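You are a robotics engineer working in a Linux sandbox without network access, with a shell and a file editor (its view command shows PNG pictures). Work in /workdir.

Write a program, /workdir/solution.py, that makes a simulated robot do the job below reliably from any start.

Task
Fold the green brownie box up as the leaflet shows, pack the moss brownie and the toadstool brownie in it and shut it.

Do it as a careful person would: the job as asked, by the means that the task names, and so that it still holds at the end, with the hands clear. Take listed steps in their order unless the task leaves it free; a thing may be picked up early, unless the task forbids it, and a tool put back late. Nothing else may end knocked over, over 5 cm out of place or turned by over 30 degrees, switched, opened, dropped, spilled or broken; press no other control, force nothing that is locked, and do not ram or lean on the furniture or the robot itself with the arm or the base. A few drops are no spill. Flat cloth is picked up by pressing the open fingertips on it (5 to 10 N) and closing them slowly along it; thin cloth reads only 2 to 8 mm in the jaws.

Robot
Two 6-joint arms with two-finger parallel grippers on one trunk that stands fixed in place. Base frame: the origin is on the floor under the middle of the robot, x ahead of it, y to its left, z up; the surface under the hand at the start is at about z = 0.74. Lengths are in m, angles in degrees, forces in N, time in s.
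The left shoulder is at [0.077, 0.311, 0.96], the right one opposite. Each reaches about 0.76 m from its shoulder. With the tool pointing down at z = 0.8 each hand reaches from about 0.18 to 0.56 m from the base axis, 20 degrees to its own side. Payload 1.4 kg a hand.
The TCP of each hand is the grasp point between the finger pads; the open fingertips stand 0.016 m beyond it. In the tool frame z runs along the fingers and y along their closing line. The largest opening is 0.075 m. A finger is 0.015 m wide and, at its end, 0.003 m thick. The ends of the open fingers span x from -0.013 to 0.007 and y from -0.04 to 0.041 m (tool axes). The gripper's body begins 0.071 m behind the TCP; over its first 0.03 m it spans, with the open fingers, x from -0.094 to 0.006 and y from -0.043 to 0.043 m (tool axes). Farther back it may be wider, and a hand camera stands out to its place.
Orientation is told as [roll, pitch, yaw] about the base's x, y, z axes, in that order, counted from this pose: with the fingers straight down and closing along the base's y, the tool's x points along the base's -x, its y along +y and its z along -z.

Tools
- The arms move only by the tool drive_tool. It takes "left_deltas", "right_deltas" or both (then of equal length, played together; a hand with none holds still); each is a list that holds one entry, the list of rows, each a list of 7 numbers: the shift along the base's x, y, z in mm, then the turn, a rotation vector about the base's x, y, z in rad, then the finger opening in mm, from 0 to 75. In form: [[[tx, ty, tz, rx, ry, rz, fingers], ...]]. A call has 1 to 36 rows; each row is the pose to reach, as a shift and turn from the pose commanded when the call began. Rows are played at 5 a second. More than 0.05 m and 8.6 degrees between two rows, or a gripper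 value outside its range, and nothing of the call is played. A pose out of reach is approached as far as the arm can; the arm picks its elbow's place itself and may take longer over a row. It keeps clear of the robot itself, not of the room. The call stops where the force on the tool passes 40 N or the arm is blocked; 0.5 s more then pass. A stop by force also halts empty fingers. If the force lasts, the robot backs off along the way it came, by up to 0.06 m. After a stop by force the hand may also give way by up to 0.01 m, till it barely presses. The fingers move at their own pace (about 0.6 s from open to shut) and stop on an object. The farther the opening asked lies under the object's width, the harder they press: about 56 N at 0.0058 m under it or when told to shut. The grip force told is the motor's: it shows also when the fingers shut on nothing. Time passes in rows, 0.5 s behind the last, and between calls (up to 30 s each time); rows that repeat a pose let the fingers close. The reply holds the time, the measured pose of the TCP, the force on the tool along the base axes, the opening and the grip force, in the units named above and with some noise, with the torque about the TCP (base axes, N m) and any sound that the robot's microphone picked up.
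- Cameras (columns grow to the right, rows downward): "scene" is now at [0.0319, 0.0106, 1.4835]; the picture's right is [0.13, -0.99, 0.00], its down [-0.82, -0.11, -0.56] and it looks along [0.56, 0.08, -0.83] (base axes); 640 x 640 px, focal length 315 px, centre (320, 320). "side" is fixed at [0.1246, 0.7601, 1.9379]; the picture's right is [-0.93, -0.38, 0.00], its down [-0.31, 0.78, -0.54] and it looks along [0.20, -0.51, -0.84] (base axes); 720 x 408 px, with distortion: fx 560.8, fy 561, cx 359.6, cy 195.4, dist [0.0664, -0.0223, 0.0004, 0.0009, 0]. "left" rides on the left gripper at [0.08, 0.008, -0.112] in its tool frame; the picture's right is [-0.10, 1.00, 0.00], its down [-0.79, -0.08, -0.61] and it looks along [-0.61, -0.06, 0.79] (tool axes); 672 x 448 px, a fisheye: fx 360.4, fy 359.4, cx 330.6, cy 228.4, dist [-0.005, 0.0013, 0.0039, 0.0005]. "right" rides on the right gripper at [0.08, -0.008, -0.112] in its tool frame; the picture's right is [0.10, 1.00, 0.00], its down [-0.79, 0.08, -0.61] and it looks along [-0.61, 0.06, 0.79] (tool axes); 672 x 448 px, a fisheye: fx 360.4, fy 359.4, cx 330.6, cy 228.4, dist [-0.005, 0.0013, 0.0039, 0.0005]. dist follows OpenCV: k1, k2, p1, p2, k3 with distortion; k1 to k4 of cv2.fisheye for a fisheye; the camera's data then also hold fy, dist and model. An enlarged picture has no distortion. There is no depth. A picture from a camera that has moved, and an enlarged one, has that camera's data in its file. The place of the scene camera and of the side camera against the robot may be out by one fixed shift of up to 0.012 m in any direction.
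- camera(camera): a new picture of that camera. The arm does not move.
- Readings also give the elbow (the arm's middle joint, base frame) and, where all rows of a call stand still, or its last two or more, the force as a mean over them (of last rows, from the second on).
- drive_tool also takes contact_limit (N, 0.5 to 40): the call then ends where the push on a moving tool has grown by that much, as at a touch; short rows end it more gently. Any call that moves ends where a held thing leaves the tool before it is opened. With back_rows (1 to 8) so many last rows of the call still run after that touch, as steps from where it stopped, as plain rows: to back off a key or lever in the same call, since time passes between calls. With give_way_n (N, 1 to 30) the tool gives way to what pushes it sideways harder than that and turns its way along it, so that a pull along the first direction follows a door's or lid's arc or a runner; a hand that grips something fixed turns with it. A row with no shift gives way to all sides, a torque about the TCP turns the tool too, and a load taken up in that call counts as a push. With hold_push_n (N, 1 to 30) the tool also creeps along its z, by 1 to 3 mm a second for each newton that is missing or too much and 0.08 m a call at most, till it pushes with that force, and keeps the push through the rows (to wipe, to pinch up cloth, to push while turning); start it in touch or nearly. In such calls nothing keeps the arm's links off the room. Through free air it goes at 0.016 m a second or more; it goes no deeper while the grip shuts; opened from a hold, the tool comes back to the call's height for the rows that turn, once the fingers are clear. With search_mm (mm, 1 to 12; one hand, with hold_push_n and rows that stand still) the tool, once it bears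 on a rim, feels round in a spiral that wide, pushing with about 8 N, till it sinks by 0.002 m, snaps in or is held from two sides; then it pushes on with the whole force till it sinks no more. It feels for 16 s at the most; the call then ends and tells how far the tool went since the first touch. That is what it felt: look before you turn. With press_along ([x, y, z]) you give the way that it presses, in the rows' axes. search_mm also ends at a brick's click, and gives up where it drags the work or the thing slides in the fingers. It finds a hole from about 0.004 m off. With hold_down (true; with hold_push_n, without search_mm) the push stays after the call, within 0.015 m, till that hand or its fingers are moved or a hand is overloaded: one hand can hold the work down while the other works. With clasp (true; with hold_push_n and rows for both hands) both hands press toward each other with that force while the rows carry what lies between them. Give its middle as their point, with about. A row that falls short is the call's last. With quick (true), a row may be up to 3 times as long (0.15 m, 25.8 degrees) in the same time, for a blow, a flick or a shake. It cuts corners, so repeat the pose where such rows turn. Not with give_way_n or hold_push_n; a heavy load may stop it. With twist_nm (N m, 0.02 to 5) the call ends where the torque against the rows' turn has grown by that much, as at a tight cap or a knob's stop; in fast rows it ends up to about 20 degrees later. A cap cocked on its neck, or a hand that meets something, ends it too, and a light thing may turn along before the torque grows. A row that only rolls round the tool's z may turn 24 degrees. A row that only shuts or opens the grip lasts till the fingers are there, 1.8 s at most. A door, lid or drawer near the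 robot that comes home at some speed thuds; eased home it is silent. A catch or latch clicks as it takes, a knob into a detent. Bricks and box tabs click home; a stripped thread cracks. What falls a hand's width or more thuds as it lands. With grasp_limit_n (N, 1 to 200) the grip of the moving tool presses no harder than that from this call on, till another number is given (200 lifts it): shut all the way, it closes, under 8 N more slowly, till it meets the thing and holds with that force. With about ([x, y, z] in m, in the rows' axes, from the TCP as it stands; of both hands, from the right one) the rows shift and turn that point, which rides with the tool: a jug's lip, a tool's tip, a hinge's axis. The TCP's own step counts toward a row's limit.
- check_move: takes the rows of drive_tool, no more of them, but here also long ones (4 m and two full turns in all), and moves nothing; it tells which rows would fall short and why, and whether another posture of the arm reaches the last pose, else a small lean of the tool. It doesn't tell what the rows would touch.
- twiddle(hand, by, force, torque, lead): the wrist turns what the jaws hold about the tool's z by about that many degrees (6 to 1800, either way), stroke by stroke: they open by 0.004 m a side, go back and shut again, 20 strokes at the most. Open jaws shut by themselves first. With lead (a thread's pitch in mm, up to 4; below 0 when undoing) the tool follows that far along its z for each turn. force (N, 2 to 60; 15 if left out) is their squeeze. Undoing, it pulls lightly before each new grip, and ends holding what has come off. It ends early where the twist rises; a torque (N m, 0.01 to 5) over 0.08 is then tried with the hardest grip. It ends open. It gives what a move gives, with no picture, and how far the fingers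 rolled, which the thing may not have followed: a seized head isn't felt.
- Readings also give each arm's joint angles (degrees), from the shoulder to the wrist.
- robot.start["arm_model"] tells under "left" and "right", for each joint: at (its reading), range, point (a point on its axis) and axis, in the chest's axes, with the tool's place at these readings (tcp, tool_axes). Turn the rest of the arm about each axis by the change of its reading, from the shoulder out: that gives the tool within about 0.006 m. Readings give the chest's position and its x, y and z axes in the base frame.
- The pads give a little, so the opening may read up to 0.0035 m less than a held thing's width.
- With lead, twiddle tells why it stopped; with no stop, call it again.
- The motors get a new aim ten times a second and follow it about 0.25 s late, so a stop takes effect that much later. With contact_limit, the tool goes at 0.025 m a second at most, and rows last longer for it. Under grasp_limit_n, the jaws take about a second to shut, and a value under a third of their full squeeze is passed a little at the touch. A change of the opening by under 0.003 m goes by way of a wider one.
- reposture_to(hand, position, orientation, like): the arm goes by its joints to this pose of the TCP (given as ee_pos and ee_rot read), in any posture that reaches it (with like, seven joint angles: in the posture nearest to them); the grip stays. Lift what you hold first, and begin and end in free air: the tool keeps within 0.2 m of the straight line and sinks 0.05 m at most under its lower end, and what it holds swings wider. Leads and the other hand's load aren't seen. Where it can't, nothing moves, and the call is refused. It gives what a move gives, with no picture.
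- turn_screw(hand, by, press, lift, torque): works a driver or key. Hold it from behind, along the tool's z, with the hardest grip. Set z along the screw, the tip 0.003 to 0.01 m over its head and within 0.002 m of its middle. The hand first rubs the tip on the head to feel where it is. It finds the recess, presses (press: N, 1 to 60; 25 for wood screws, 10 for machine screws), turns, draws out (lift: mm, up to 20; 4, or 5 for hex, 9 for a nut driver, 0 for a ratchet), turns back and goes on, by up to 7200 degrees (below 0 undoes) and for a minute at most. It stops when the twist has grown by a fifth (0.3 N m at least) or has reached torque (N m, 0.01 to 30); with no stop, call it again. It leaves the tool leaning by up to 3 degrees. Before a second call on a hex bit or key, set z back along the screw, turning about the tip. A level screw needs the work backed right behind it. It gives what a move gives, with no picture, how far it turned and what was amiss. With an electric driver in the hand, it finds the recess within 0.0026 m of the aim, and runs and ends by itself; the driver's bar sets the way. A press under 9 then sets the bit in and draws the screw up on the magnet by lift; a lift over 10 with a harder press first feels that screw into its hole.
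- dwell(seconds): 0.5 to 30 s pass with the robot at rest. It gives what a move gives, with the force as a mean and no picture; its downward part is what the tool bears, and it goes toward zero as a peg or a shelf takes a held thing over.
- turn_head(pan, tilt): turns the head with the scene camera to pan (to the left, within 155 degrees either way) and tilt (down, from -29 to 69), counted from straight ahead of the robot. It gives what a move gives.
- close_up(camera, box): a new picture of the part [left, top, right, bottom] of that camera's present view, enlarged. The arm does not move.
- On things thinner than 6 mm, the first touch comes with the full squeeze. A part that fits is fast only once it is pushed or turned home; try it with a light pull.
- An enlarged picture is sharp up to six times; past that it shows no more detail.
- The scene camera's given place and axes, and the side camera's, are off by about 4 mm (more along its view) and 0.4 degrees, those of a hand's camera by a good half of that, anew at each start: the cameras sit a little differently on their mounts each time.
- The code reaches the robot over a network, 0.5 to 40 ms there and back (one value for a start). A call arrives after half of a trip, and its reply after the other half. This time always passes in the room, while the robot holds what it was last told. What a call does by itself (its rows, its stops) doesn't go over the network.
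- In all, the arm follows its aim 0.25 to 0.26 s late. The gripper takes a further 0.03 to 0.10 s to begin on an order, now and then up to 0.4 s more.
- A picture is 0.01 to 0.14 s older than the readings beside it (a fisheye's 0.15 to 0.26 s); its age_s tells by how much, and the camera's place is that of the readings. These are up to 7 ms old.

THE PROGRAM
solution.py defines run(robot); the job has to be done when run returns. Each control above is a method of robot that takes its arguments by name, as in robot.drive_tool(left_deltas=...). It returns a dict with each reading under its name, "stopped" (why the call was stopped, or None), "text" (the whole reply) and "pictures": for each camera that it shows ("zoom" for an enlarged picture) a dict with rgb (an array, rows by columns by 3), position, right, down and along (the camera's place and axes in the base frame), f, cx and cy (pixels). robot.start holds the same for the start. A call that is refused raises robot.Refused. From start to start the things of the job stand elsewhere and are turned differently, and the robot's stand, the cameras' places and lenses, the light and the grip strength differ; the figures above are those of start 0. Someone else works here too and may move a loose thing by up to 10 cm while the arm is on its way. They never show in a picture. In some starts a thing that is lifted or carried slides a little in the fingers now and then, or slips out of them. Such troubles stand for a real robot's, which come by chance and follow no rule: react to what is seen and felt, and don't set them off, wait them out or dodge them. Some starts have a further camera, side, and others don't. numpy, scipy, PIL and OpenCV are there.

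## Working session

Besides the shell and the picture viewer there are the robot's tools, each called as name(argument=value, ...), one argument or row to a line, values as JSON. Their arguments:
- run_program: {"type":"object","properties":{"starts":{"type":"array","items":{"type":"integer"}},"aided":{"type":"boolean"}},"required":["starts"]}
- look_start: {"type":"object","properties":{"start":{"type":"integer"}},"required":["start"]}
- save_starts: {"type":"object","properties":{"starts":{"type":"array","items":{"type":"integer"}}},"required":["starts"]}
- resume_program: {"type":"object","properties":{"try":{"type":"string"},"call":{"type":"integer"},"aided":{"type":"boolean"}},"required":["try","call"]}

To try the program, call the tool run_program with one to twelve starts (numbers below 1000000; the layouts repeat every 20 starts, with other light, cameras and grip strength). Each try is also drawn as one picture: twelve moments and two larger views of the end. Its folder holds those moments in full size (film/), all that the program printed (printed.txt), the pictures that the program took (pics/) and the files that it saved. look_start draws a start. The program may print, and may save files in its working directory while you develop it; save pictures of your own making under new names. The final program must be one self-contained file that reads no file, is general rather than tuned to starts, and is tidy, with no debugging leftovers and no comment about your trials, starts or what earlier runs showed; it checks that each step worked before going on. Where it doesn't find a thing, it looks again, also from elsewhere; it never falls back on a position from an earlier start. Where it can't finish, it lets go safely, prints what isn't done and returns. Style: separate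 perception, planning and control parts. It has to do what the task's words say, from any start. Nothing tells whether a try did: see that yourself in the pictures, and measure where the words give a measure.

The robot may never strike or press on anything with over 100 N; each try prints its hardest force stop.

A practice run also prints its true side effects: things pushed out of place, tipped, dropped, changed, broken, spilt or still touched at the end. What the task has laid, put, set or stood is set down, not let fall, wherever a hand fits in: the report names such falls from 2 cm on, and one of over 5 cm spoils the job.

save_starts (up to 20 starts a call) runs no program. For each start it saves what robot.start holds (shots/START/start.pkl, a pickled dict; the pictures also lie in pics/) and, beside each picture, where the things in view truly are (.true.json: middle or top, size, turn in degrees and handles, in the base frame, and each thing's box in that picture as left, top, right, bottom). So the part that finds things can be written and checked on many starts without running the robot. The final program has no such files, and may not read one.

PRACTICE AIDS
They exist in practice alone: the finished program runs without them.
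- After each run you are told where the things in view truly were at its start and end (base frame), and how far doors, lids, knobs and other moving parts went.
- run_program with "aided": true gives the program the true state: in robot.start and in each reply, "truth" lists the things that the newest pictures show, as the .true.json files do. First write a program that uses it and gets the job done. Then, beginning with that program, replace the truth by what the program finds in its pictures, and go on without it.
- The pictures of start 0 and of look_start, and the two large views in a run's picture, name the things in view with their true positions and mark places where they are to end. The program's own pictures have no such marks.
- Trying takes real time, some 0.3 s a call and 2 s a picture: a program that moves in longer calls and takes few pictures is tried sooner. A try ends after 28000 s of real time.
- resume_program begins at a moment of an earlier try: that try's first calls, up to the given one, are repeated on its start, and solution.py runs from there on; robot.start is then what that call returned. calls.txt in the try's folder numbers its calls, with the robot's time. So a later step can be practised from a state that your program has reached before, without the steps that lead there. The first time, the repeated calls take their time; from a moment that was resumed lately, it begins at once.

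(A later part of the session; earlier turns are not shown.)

```bash
cd /workdir; ls runs | tail -20; wc -l dev/src/*.py
```

```text
049_start13
050_start1
050_start13
050_start3
050_start6
051_start1
051_start13
051_start16
051_start3
051_start6
051_start8
052_start0
052_start1
052_start12
052_start16
052_start3
052_start4
052_start6
052_start7
052_start9
  247 dev/src/a_geometry.py
  440 dev/src/b_perception.py
  261 dev/src/c_planning.py
  169 dev/src/d_control.py
  558 dev/src/e_job.py
 1675 total
```

```bash
cd /workdir; cat dev/src/a_geometry.py dev/src/b_perception.py
```

```text
"""Folds the green brownie box, packs the two brownies in it and shuts it.

Lengths are in millimetres and angles in degrees; a pose is a 4 x 4 matrix in the robot's base frame. The card's own
frame lies under the middle of its base, with y toward the front wall and x toward the side that is far from the robot.
The parts: geometry, the models of arm and card, perception, planning, control, and the job itself.
"""
import re
from collections import Counter
from contextlib import suppress
from functools import partial

import cv2
import numpy as np
from scipy.ndimage import gaussian_filter1d
from scipy.spatial import ConvexHull
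from scipy.spatial.transform import Rotation


class Stumble(Exception):
    """A move or a step didn't come out as it should."""


# ====================================================== geometry ======================================================

X, Y, Z = np.eye(3)


def turn(axis, degrees):
    x, y, z = np.asarray(axis, float) / np.linalg.norm(axis)
    K = np.array([[0, -z, y], [z, 0, -x], [-y, x, 0]])
    return np.eye(3) + np.sin(np.radians(degrees)) * K + (1 - np.cos(np.radians(degrees))) * K @ K


def rotvec(R):
    return Rotation.from_matrix(R).as_rotvec()


def unit(degrees):
    return np.array([np.cos(np.radians(degrees)), np.sin(np.radians(degrees))])


def pose(R=np.eye(3), p=(0, 0, 0)):
    T = np.eye(4)
    T[:3, :3], T[:3, 3] = R, p
    return T


def shift(x, y, z):
    return pose(p=(x, y, z))


def twist(change, point=np.zeros(3)):
    """A shift (the first three numbers) and a turn about the point (the last three)."""
    R = Rotation.from_rotvec(change[3:], degrees=True).as_matrix()
    return pose(R, change[:3] + point - R @ point)


def about(point, axis, degrees):
    R = turn(axis, degrees)
    return pose(R, np.asarray(point, float) - R @ np.asarray(point, float))


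def inv(T):
    return pose(T[:3, :3].T, -T[:3, :3].T @ T[:3, 3])


def apply(T, points):
    return np.asarray(points, float) @ T[:3, :3].T + T[:3, 3]


def blend(A, B, s):
    w = rotvec(B[:3, :3] @ A[:3, :3].T)
    return pose(Rotation.from_rotvec(w * s).as_matrix() @ A[:3, :3], A[:3, 3] + (B[:3, 3] - A[:3, 3]) * s)


def apart(A, B):
    return np.linalg.norm(A[:3, 3] - B[:3, 3]), np.degrees(np.linalg.norm(rotvec(B[:3, :3] @ A[:3, :3].T)))


def bearing(vector):
    return np.degrees(np.arctan2(vector[1], vector[0]))


def block(xs, ys, zs):
    return np.array([(x, y, z) for x in xs for y in ys for z in zs], float)


def rod(a, b, radius):
    a, b = np.asarray(a, float), np.asarray(b, float)
    ring = radius * unit(np.arange(0, 360, 45)).T @ np.linalg.svd((b - a)[None])[2][1:]
    return np.vstack([a + (b - a) * s + ring for s in np.linspace(0, 1, 4)])


# ================================================== model of the arms =================================================

HANDS = ("left", "right")
OTHER = {"left": "right", "right": "left"}
TOOL_DOWN = np.diag([-1.0, 1.0, -1.0])
TIP = np.array([0.0, 0.0, 16.0])
SHOULDER = {"left": np.array([60.0, 300.0, 960.0]), "right": np.array([60.0, -300.0, 960.0])}
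UPPER_ARM, FOREARM, FOREARM_BEND, WRIST_LINK = 264.0, 252.2, np.arctan2(60, 245), 74.0
WRIST_IN_TOOL = np.array([-44.0, 0.0, -166.3])
FINGER = [(16, -6, 3), (-6, -24, 8), (-28, -50, 14), (-55, -94, 20), (-71, -94, 20)]  # z, back edge's x, thickness
FINGER_END = np.array([(-20.6, 0.2, -4), (-2.9, 0.2, 16), (5, 1.2, 16), (5, 3.3, 16), (5.8, 6.4, -4)])  # as its camera sees it
PLATFORM = block((20, 90, 168), (-380, 0, 380), (800, 893))


def inverse_kinematics(hand, T):
    across, along = T[:3, 0], T[:3, 2]
    wrist = apply(T, WRIST_IN_TOOL) - SHOULDER[hand]
    yaw = np.arctan2(wrist[1], wrist[0])
    out, side = np.array([np.cos(yaw), np.sin(yaw), 0]), np.array([-np.sin(yaw), np.cos(yaw), 0])
    pitch = np.arctan2(-along @ out, -along[2])
    r, z = wrist @ out - 20 + WRIST_LINK * np.sin(pitch), wrist[2] + WRIST_LINK * np.cos(pitch)
    span = np.hypot(r, z)
    cosine = (UPPER_ARM ** 2 + span ** 2 - FOREARM ** 2) / (2 * UPPER_ARM * span)
    lift = np.arctan2(r, z) - np.arccos(np.clip(cosine, -1, 1))
    fore = np.arctan2(UPPER_ARM * np.cos(lift) - z, r - UPPER_ARM * np.sin(lift)) + FOREARM_BEND
    rest = np.sin(pitch) * Z - np.cos(pitch) * out
    roll = np.arctan2(np.cross(rest, across) @ -along, rest @ across)
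    return np.degrees([yaw, lift, fore - lift + np.pi / 2, pitch - fore + np.pi / 2,
                       np.arcsin(np.clip(along @ side, -1, 1)), roll])


def arm_chain(hand, q):
    """The TCP's pose, a point on each joint's axis, and these axes."""
    yaw, lift, elbow, bend = np.radians(q[:4])
    out, side = np.array([np.cos(yaw), np.sin(yaw), 0]), np.array([-np.sin(yaw), np.cos(yaw), 0])
    fore = lift + elbow - np.pi / 2
    pitch = fore + bend - np.pi / 2
    S = SHOULDER[hand] + 20 * out
    E = S + UPPER_ARM * (np.sin(lift) * out + np.cos(lift) * Z)
    J = E + FOREARM * (np.cos(fore - FOREARM_BEND) * out - np.sin(fore - FOREARM_BEND) * Z)
    link, normal = -np.sin(pitch) * out - np.cos(pitch) * Z, np.cos(pitch) * out - np.sin(pitch) * Z
    W = J + WRIST_LINK * link
    along = turn(normal, q[4]) @ link
    across = turn(-along, q[5]) @ -normal
    R = np.column_stack([across, np.cross(along, across), along])
    return (pose(R, W - R @ WRIST_IN_TOOL), np.array([SHOULDER[hand], S, E, J, W, W]),
            np.array([Z, side, side, side, normal, -along]))


def tool_pose(hand, q):
    return arm_chain(hand, q)[0]


def joint_margin(hand, T):
    """Degrees that the joints have to spare at this pose; below zero where it is out of reach."""
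    q = inverse_kinematics(hand, T)
    return min(q[1] + 88, 118 - q[1], q[2] - 20, 175 - q[2], 88 - abs(q[3]), 88 - abs(q[4]), 118 - abs(q[5]))


def joint_torques(hand, q, force, point):
    _, pivots, axes = arm_chain(hand, q)
    return np.cross(axes, point - pivots) @ force / 1000


def leaned_within_reach(hand, T):
    """T, leaned about the fingertips as far as the wrist and the elbow need."""
    for _ in range(30):
        q = inverse_kinematics(hand, T)
        if q[3] < 83 and q[2] > 26:
            break
        T = about(apply(T, TIP), [*unit(q[0] - 90), 0], 2) @ T
    return T


def arm_solids(hand, T, gap):
    """Convex pieces of an arm whose TCP is at T; the nine of the fingers and the gripper's body come first."""
    pieces = [np.vstack([block((6, back), (s * gap / 2, s * (gap / 2 + thick)), (z,))
                         for z, back, thick in FINGER[k:k + 2]]) for k in range(4) for s in (1, -1)]
    pieces += [block((-94, -44, 6), (-48, 0, 48), (-101, -71)), rod((-44, 0, -101), (-44, 0, -200), 38),
               block((-14, 112), (-22, 22), (-140, -105))]
    joints = arm_chain(hand, inverse_kinematics(hand, T))[1]
    return [apply(T, piece) for piece in pieces] + [rod(joints[k], joints[k + 1], 45) for k in (1, 2, 3)]


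# ============================================ model of the card and brownies ==========================================

TABLE, CARD, BOARD = 740.0, 3.0, 8.0
BROWNIE = np.array([50.0, 85.0, 20.0])
HALF, WALL = 71.5, 63.2


def mirrored(half):
    return half + [(-x, y) for x, y in reversed(half)]


def cut_pattern():
    """Panel name -> (parent, direction from its crease outward, the crease's offset, outline), lying flat."""
    front, back = (0, 1), (0, -1)
    panels = {"base": (None, None, None, mirrored([(HALF, -HALF), (HALF, HALF)])),
              "front wall": ("base", front, HALF, mirrored([(73, HALF), (73, 134.7)])),
              "wall top": ("front wall", front, 134.7, mirrored([(69, 134.7), (69, 141.3)])),
              "inner wall": ("wall top", front, 141.3,
                             mirrored([(69, 141.3), (66, 202), (56, 202), (54, 205), (24, 205), (22, 202)])),
              "back wall": ("base", back, HALF, mirrored([(HALF, -134.7), (HALF, -HALF)])),
              "lid": ("back wall", back, 134.7, mirrored([(67.5, -266.5), (67.5, -134.7)])),
              "flap": ("lid", back, 266.5, mirrored([(50, -320), (62, -266.5)]))}
    side = [(HALF, -68.3), (134.6, -68.3), (134.6, 68.3), (HALF, 68.3)]
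    ear = [(74.5, 68.3), (132.5, 68.3), (132.5, 108), (122.5, 128), (74.5, 128)]
    wing = [(67, -259), (121.5, -237.5), (121.5, -200.5), (110, -178), (100, -162), (88.5, -150), (77.5, -142.5),
            (67, -140)]
    for name, s in (("near", -1), ("far", 1)):
        panels[name + " side"] = ("base", (s, 0), HALF, [(s * x, y) for x, y in side][::s])
        panels[name + " wing"] = ("lid", (s, 0), 67.0, [(s * x, y) for x, y in wing][::s])
        for end, t in (("front", 1), ("back", -1)):
            panels[f"{name} {end} ear"] = (name + " side", (0, t), 68.3, [(s * x, t * y) for x, y in ear][::s * t])
    return panels


PANELS = cut_pattern()
CREASES = list(PANELS)[1:]


def ears_of(side):
    return [name for name in CREASES if PANELS[name][0] == side]


def panel_poses(base, angles):
    """Where each panel's flat pattern has got to; a crease's angle is 0 when flat and 90 when folded up."""
    poses = {"base": base}
    for name in CREASES:
        parent, (x, y), offset, _ = PANELS[name]
        poses[name] = poses[parent] @ about((x * offset, y * offset, CARD / 2), (y, -x, 0), angles.get(name, 0.0))
    return poses


def panel_outlines(base, angles):
    return [apply(T, np.insert(PANELS[name][3], 2, CARD, axis=1)) for name, T in panel_poses(base, angles).items()]


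def on_table(x, y, yaw):
    return pose(turn(Z, yaw), (x, y, TABLE))


def flattened(T):
    return on_table(T[0, 3], T[1, 3], bearing(T[:3, 0]))


def lasting_fold(bend):
    """The angle that a crease springs back to after it was held for a while at this bend."""
    return 0.65 * max(0.0, bend - 12.3)


def in_tray(base, T):
    return np.abs(apply(inv(base), T[:3, 3])[:2]).max() < HALF


# ===================================================== perception =====================================================

def sample(image, pixels):
    grid = np.float32(np.clip(pixels, -9, 9999)).reshape(len(pixels), -1, 2)
    return cv2.remap(image, grid, None, cv2.INTER_LINEAR).reshape(pixels.shape[:-1] + image.shape[2:])


class View:
    """A picture with its camera's model, its hues, and the part of it that the robot doesn't hide."""

    def __init__(self, camera, picture, tools, gaps, tint=None):
        self.camera, self.picture, self.tool = camera, picture, tools.get(camera)
        self.frame = pose(np.column_stack([picture[k] for k in ("right", "down", "along")]),
                          1000 * np.asarray(picture["position"]))
        rgb = cv2.GaussianBlur(picture["rgb"].astype(np.float32), (0, 0), 0.8) + 3
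        hues = np.log(rgb[..., 1:2] / rgb[..., ::2])  # green over red, green over blue
        self.tint = self._tint(hues) if tint is None else tint
        self.hues = hues - self.tint
        self.green = np.clip(self.hues[..., 0] / 0.2, 0, 1)
        self.clear = np.zeros(self.green.shape, np.uint8)
        self.clear[3:-3, 3:-3] = 1
        for hand in HANDS:
            solids = arm_solids(hand, tools[hand], gaps[hand])
            self._hide(*((solids[:9], 3) if hand == camera else (solids, 12)))
        if camera == "scene":
            self._hide([PLATFORM], 10)

    def pixels(self, points):
        """Where points given in the camera's frame show."""
        p, depth = self.picture, points[..., 2:]
        if p.get("model") == "fisheye":
            radius = np.linalg.norm(points[..., :2], axis=-1, keepdims=True) + 1e-9
            angle = np.arctan2(radius, depth)
            depth = radius / (angle * np.polyval([*p["dist"][::-1], 1], np.minimum(angle, 1.4) ** 2))
        return points[..., :2] / np.maximum(depth, 1e-3) * [p["f"], p.get("fy", p["f"])] + [p["cx"], p["cy"]]

    def _tint(self, hues):
        """The colour cast, read off the robot's own grey parts."""
        across = np.linspace(-1, 1, 25)
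        if self.tool is None:
            points = block(100 + 35 * across, 150 * across, (893,))
        else:
            points = apply(self.tool, block(-15 + 15 * across, 35 * across, (-71,)))
        return np.median(sample(hues, self.pixels(apply(inv(self.frame), points))), axis=0)

    def _hide(self, solids, margin):
        for solid in solids:
            points = apply(inv(self.frame), solid)
            points = points[points[:, 2] > 15]
            if len(points) > 2:
                grown = self.pixels(points[:, None] + margin * block((-1, 1), (-1, 1), (0,))).reshape(-1, 2)
                cv2.fillConvexPoly(self.clear, cv2.convexHull(np.int32(np.clip(grown, -5000, 5000))), 0)


def best_match(view, frame, likeness, centre, reach, step, shapes):
    """Slides shapes over a level plane, by up to `reach` from the centre, to where the picture is most like them.

    frame is the camera's pose, likeness runs from 0 to 1 over the picture, and shapes maps a yaw to polygons round
    the origin. Gives the share of the best shape that is borne out, and its pose."""
    size = int(max(np.abs(p).max() for polygons in shapes.values() for p in polygons) / step) + 6
    offsets = step * np.arange(-int(reach / step) - size, int(reach / step) + size + 1)
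    grid = centre + np.dstack([*np.meshgrid(offsets, offsets), np.zeros((len(offsets),) * 2)])
    evidence = sample(np.float32((2 * likeness - 1) * view.clear), view.pixels(apply(inv(frame), grid)))
    best = (-np.inf, None)
    for yaw, polygons in shapes.items():
        fine = np.zeros((8 * size + 4,) * 2, np.uint8)
        for polygon in polygons:
            cv2.fillPoly(fine, [np.int32(64 * (polygon / step + size) + 24)], 1, shift=4)
        inside, grown = (cv2.resize(np.float32(m), None, fx=0.25, fy=0.25, interpolation=cv2.INTER_AREA)
                         for m in (fine, cv2.distanceTransform(1 - fine, cv2.DIST_L2, 5) < 14))
        scores = cv2.matchTemplate(evidence, 2 * inside - grown, cv2.TM_CCORR) / grown.sum()
        _, score, _, (column, row) = cv2.minMaxLoc(scores)
        if score > best[0]:
            best = (score, pose(turn(Z, yaw), grid[row + size, column + size]))
    return best


def match_card(view, frame, base, angles, reach, yaws):
    """Searches the table round the base's pose for the card's silhouette."""
    eye, shapes = frame[:3, 3], {}
    for yaw in bearing(base[:3, 0]) + np.asarray(yaws):
        outlines = panel_outlines(on_table(*base[:2, 3], yaw), angles)
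        shapes[yaw] = [(eye + (p - eye) * (eye[2] - TABLE) / (eye[2] - p[:, 2:]))[:, :2] - base[:2, 3] for p in outlines]
    likeness = view.green * (view.hues[..., 1] < 0.55)
    return best_match(view, frame, likeness, flattened(base)[:3, 3], reach, 5, shapes)


def match_brownie(view, frame, name, top, reach, step, yaws):
    """Searches round the point `top` for a brownie's icing; the pose's x runs along its short side."""
    over_red, over_blue = np.moveaxis(view.hues, 2, 0)
    if name == "moss brownie":
        likeness = np.clip((over_blue - 0.28) / 0.2, 0, 1) * np.clip(1 - np.abs(over_red - 0.13) / 0.2, 0, 0.5) * 2
    else:
< truncated lines 343-415 >
....vstack([points, points + aside, points - aside])))
    normals = (along[keep] / stretch[keep, None])[:, ::-1] * [1, -1]
    normals *= np.where((((view.pixels(points + aside) - pixels) * normals).sum(1) > 0) == green[2], 1, -1)[:, None]
    keep = (green[1] != green[2]) & (depth[0] > 1 - 2 / distance)
    return panel[keep], points[keep], pixels[keep], normals[keep]


class CardFit:
    """Fits the card to the green borders of one picture, from a first guess of the unknowns x.

    place(x) gives the panels' poses in the camera's frame; the unknowns are scaled to be standard normal."""
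    SHARE = 6.0     # so many neighbouring edge points count as one measurement
    CLUTTER = 0.15  # strength of a border that is as likely chance as not
    INSET = 0.7     # pixels by which the border shows inside the card

    def __init__(self, view, place, guess):
        self.view, self.place, self.x = view, place, np.array(guess, float)
        self.slope = np.float32(np.dstack(np.gradient(view.green)[::-1]) * view.clear[..., None])
        self.covariance, self.found, self.score = np.eye(len(guess)), np.zeros(0, bool), -np.inf
        for scatter, tries, widths in ((1.0, 50, (10, 5, 2.5)), (0.35, 20, (5, 2.5, 1.5)), (0, 1, (2.5, 1.5))):
            self._improve(scatter, tries, widths)

    def _improve(self, scatter, tries, widths):
        frames = self.place(self.x)
        panel, points, pixels, normals = green_borders(self.view, frames)
        if len(panel) < 10:
            self.found, self.score = np.zeros(0, bool), -np.inf
            return
        J = np.zeros((len(panel), len(self.x)))
        for k, nudge in enumerate(0.01 * np.eye(len(self.x))):
            change = (self.place(self.x + nudge) @ np.linalg.inv(frames))[panel]
            moved = (change[:, :3, :3] @ points[..., None])[..., 0] + change[:, :3, 3]
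            J[:, k] = ((self.view.pixels(moved) - pixels) * normals).sum(1) / 0.01
        reach = int(min(110, 12 + 2.5 * scatter * np.percentile(np.linalg.norm(J, axis=1), 90)))
        offsets = np.arange(-reach, reach + 1) - self.INSET
        slope = sample(self.slope, pixels[:, None] + offsets[:, None] * normals[:, None])
        drop = np.maximum(0, -(slope * normals[:, None]).sum(2))
        drop *= (drop / (np.linalg.norm(slope, axis=2) + 1e-6)) ** 6
        steps = np.random.default_rng(0).normal(size=(tries, len(self.x)))
        steps *= scatter * np.sqrt(np.linspace(0, 1.5, tries))[:, None]
        rows = np.arange(len(J))
        for width in widths:
            mass = gaussian_filter1d(drop, width, mode="constant") * width * np.sqrt(2 * np.pi)
            pull = width ** 2 * np.gradient(np.log(mass + 1e-4), axis=1)
            for _ in range(5):
                moved = steps @ J.T
                index = np.clip(np.rint(moved), -reach, reach).astype(int)
                support = np.minimum(mass[rows, index + reach], 1) * (np.abs(moved) < reach)
                weights = support / (support + self.CLUTTER) / (self.SHARE * width ** 2)
                normal = (J.T * weights[:, None]) @ J + np.eye(len(self.x))
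                target = (weights * (index + pull[rows, index + reach])) @ J - self.x
                steps = np.linalg.solve(normal, target[..., None])[..., 0]
        scores = np.log((support + self.CLUTTER) / (3 * self.CLUTTER)).sum(1) / self.SHARE
        scores -= ((self.x + steps) ** 2).sum(1) / 2
        best = scores.argmax()
        self.x, self.covariance = self.x + steps[best], np.linalg.inv(normal[best])
        self.found, self.score = support[best] > 0.3, scores[best]

    def convincing(self):
        return self.found.sum() >= 25 and self.found.mean() > 0.55 and self.score > 0

    def contrary(self):
        return len(self.found) >= 80 and self.found.mean() < 0.42


class Belief:
    """The card's place and crease angles and the errors of the arms and cameras, in one Kalman filter."""
    PARTS = {"left": np.arange(12), "right": np.arange(12, 24), "scene": np.arange(24, 30), "slack": np.arange(30, 36),
             "card": np.arange(36, 42), "creases": np.arange(42, 42 + len(CREASES))}
    ARM = [0.8, 1.2, 1.5, 2.2, 1.5, 2.2, 1.8, 1.8, 3.2, 0.25, 0.25, 0.25]  # six joints, then the camera's mount
    DRIFT = np.array([0.05, 0.07, 0.12, 0.12, 0.06, 0.06])          # of the joints' errors, from picture to picture
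    SLACK = np.array([0.6, 0.6, 0.6, 0.15, 0.15, 0.15])             # what else moves a camera in a single picture

    def __init__(self):
        spreads = [*self.ARM, *self.ARM, 7, 7, 8, 0.4, 0.4, 0.4, *np.zeros(12), *np.full(len(CREASES), 0.3)]
        self.x, self.P, self.base = np.zeros(len(spreads)), np.diag(np.square(spreads)), None

    @property
    def angles(self):
        return dict(zip(CREASES, self.x[self.PARTS["creases"]]))

    def joint_errors(self, hand):
        return self.x[self.PARTS[hand][:6]]

    def put(self, base, slide, swing, lean=0.3):
        """The card is now at this pose, give or take so many millimetres, degrees of yaw and degrees of tilt."""
        self.base = base
        self._reset(self.PARTS["card"], 0, [slide, slide, 1.3 * lean, lean, lean, swing])

    def stir(self, slide, swing, lean=0.3):
        """The card lies on the table and may have slid."""
        self.base, card = flattened(self.base), self.PARTS["card"]
        self._reset(card[2:5], 0, [1.3 * lean, lean, lean])
        self.P[card, card] += np.square([slide, slide, 0, 0, 0, swing])

    def expect(self, angles, spread):
        self._reset(self.PARTS["creases"][[CREASES.index(name) for name in angles]], list(angles.values()), spread)

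    def loosen(self, names, spread):
        index = self.PARTS["creases"][[CREASES.index(name) for name in names]]
        self.P[index, index] += spread ** 2

    def _reset(self, index, mean, spread):
        self.P[index, :] = self.P[:, index] = 0
        self.P[index, index], self.x[index] = np.square(spread), mean

    def camera(self, view, x=None):
        """Where the view's camera truly is."""
        x = self.x if x is None else x
        errors, slack = x[self.PARTS[view.camera]], x[self.PARTS["slack"]]
        if view.tool is None:
            return twist(errors + slack * [1, 1, 1, 0, 0, 0], view.frame[:3, 3]) @ view.frame
        tool = tool_pose(view.camera, inverse_kinematics(view.camera, view.tool) + errors[:6])
        return twist(slack, tool[:3, 3]) @ tool @ inv(view.tool) @ view.frame @ twist(errors[6:])

    def sight_fingertips(self, view, gap):
        """Learns how a hand's camera sits on its mount from where the open fingertips show; tells if they did."""
        def shown(errors):
            camera = inv(view.tool) @ view.frame @ twist(errors)
            return view.pixels(apply(inv(camera), [corners[2] for corners in fingers])).ravel()

        fingers = [(FINGER_END + gap / 2 * Y) * [1, way, 1] for way in (-1, 1)]
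        offsets, scores = zip(*(match_fingertip(view, corners, way) for corners, way in zip(fingers, (-1, 1))))
        if min(scores) < 0.6 or abs(offsets[0][1] - offsets[1][1]) > 5:
            return False
        mount, H = self.PARTS[view.camera][6:], np.zeros((4, len(self.x)))
        H[:, mount] = np.transpose([shown(0.01 * e) - shown(0 * e) for e in np.eye(6)]) / 0.01
        gain = self.P @ H.T @ np.linalg.inv(H @ self.P @ H.T + 0.6 ** 2 * np.eye(4))
        self._correct(gain @ (np.ravel(offsets) - H @ self.x), gain @ H @ self.P)
        return True

    def _correct(self, change, certainty):
        self.x += change
        self.P -= certainty
        if self.base is not None:
            self.base = self.base @ twist(self.x[self.PARTS["card"]])
        self.x[self.PARTS["card"]] = self.x[self.PARTS["slack"]] = 0

    def absorb(self, view, loaded=False, guesses=()):
        """Learns from a picture if the card can be fitted to it; gives the fit. guesses: other likely crease angles."""
        card, creases = self.PARTS["card"], self.PARTS["creases"]
        self._reset(self.PARTS["slack"], 0, self.SLACK * (4 if loaded else 1))
        if view.tool is not None:
            joints = self.PARTS[view.camera][:6]
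            self.P[joints, joints] += self.DRIFT ** 2

        def seen(x):
            return inv(self.camera(view, x)) @ self.base @ twist(x[card])

        def place(u):
            change = L @ u
            angles = dict(zip(CREASES, self.x[creases] + change[6:]))
            return np.array(list(panel_poses(expected @ twist(change[:6]), angles).values()))

        expected, A = seen(self.x), np.zeros((6 + len(creases), len(self.x)))
        A[6:, creases] = np.eye(len(creases))
        for k in (*self.PARTS[view.camera], *self.PARTS["slack"], *card):
            D = inv(expected) @ seen(self.x + 0.01 * np.eye(len(self.x))[k])
            A[:6, k] = np.r_[D[:3, 3], np.degrees(rotvec(D[:3, :3]))] / 0.01
        L = np.linalg.cholesky(A @ self.P @ A.T + 1e-4 * np.eye(len(A)))
        hints = [np.linalg.solve(L, np.r_[np.zeros(6), [guess.get(n, a) - a for n, a in self.angles.items()]])
                 for guess in ({}, *guesses)]
        scatter = np.random.default_rng(1).normal(size=(2, len(A)))
        fit = max((CardFit(view, place, hint + jump) for hint in hints for jump in (0, *scatter, *-scatter)),
                  key=lambda candidate: candidate.score)
        if fit.convincing():
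            gain = np.linalg.solve(L, A @ self.P).T
            self._correct(gain @ fit.x, gain @ (np.eye(len(A)) - fit.covariance) @ gain.T)
        return fit


class Eyes:
    """Takes pictures and keeps the belief up to date with them."""
    HEAD = dict(pan=-3, tilt=62)
    TABLE_MIDDLE = on_table(430, -50, 0)

    def __init__(self, arms, belief):
        self.arms, self.belief, self.overview = arms, belief, None
        self.sighted = set()  # hands whose cameras have seen their own fingertips

    def _view(self, camera, picture, tint=None):
        return View(camera, picture, {h: self.arms.read(h) for h in HANDS}, {h: self.arms.gap(h) for h in HANDS}, tint)

    def view(self, camera):
        view = self._view(camera, self.arms.call("camera", camera=camera)["pictures"][camera])
        if camera in set(HANDS) - self.sighted and self.arms.gap(camera) > 70:
            if self.belief.sight_fingertips(view, self.arms.gap(camera)):
                self.sighted.add(camera)
        return view

    def face(self, pan=0):
        """Turns the head, so far from its usual place, and takes the whole scene."""
        self.arms.call("turn_head", pan=self.HEAD["pan"] + pan, tilt=self.HEAD["tilt"])
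        self.arms.wait(0.5)
        self.overview = self.view("scene")
        return self.overview

    def close_up(self, points, margin=22):
        pixels = self.overview.pixels(apply(inv(self.overview.frame), points))
        size = np.array(self.overview.green.shape[::-1])
        half = min(max(60, np.ptp(pixels, axis=0).max() / 2 + margin), size.min() / 2)
        middle = np.clip((pixels.min(0) + pixels.max(0)) / 2, half, size - half)
        box = [int(edge) for edge in (*middle - half, *middle + half)]
        reply = self.arms.call("close_up", camera="scene", box=box)
        return self._view("scene", reply["pictures"]["zoom"], self.overview.tint)

    def _card_view(self, camera):
        if camera == "scene":
            return self.close_up(np.vstack(panel_outlines(self.belief.base, self.belief.angles)))
        return self.view(camera)

    def _absorb(self, views, guesses):
        return [self.belief.absorb(view, view.tool is not None and self.arms.loaded(view.camera), guesses)
                for view in views]

    def look(self, *cameras, guesses=()):
        """Measures the card with these cameras; if it isn't where it should be, searches for it."""
        self.arms.wait(0.5)  # a picture is older than the readings beside it
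        views = [self._card_view(camera) for camera in cameras]
        fits = self._absorb(views, guesses)
        if "scene" not in cameras and not any(fit.convincing() for fit in fits):
            fits += self._absorb([self._card_view("scene")], guesses)
        if any(fit.convincing() for fit in fits) and not any(fit.contrary() for fit in fits):
            return
        found = self.belief.base[2, 2] > 0.99 and self._search(self.view("scene"), self.belief.base, 140, 40, guesses)
        if not found or any(fit.contrary() for fit in self._absorb([v for v in views if v.tool is not None], guesses)):
            raise Stumble("the card doesn't look as it should")

    def _search(self, view, near, reach, swing, guesses=()):
        share, base = match_card(view, self.belief.camera(view), near, self.belief.angles, reach,
                                 range(-swing, swing + 1, 4))
        if share < 0.2:
            return False
        self.belief.put(base, 10, 4)
        return self.belief.absorb(self._card_view("scene"), False, guesses).convincing()

    def find_card(self):
        """Searches the whole table, with the hands out of the way."""
        for pan in (0, -25, 25):
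            if self._search(self.face(pan), self.TABLE_MIDDLE, 350, 180):
                return self.face() if pan else None
        raise Stumble("the card isn't to be seen")

    def find_brownie(self, name):
        """Searches the whole table; gives the pose of the middle of the brownie's underside."""
        top = self.TABLE_MIDDLE[:3, 3] + [0, 120, BOARD + BROWNIE[2]]
        for pan in (0, 30, -25):
            view = self.face(pan)
            share, found = match_brownie(view, self.belief.camera(view), name, top, 400, 4, range(0, 180, 10))
            found = self.measure_brownie(self.close_up(found[None, :3, 3]), name, found) if share > 0.25 else None
            if found is not None:
                break
        if pan:
            self.face()
        if found is None:
            raise Stumble(f"the {name} isn't to be seen")
        return found

    def measure_brownie(self, view, name, near, reach=40):
        """The brownie's pose from a close picture, or None; it lies on the board, in the tray or on the table."""
        frame, yaw = self.belief.camera(view), bearing(near[:3, 0])
        share, found = match_brownie(view, frame, name, [*near[:2, 3], TABLE + BOARD + BROWNIE[2]], reach, 2,
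                                     yaw + np.arange(-30, 31, 5))
        around = apply(found, block((-37, 37), range(-30, 31, 5), (-BROWNIE[2],)))
        pixels = view.pixels(apply(inv(frame), around))
        over_red, over_blue = sample(view.hues, pixels)[sample(view.clear, pixels) > 0].T
        if share < 0.3 or not len(over_red):
            return None
        grey = np.mean((np.abs(over_red) < 0.08) & (np.abs(over_blue) < 0.12))
        ground = TABLE + (CARD if in_tray(self.belief.base, found) else BOARD if grey > 0.3 else 0)
        _, found = match_brownie(view, frame, name, [*found[:2, 3], ground + BROWNIE[2]], 14, 1,
                                 bearing(found[:3, 0]) + np.arange(-4, 4.1))
        return shift(0, 0, -BROWNIE[2]) @ found
```

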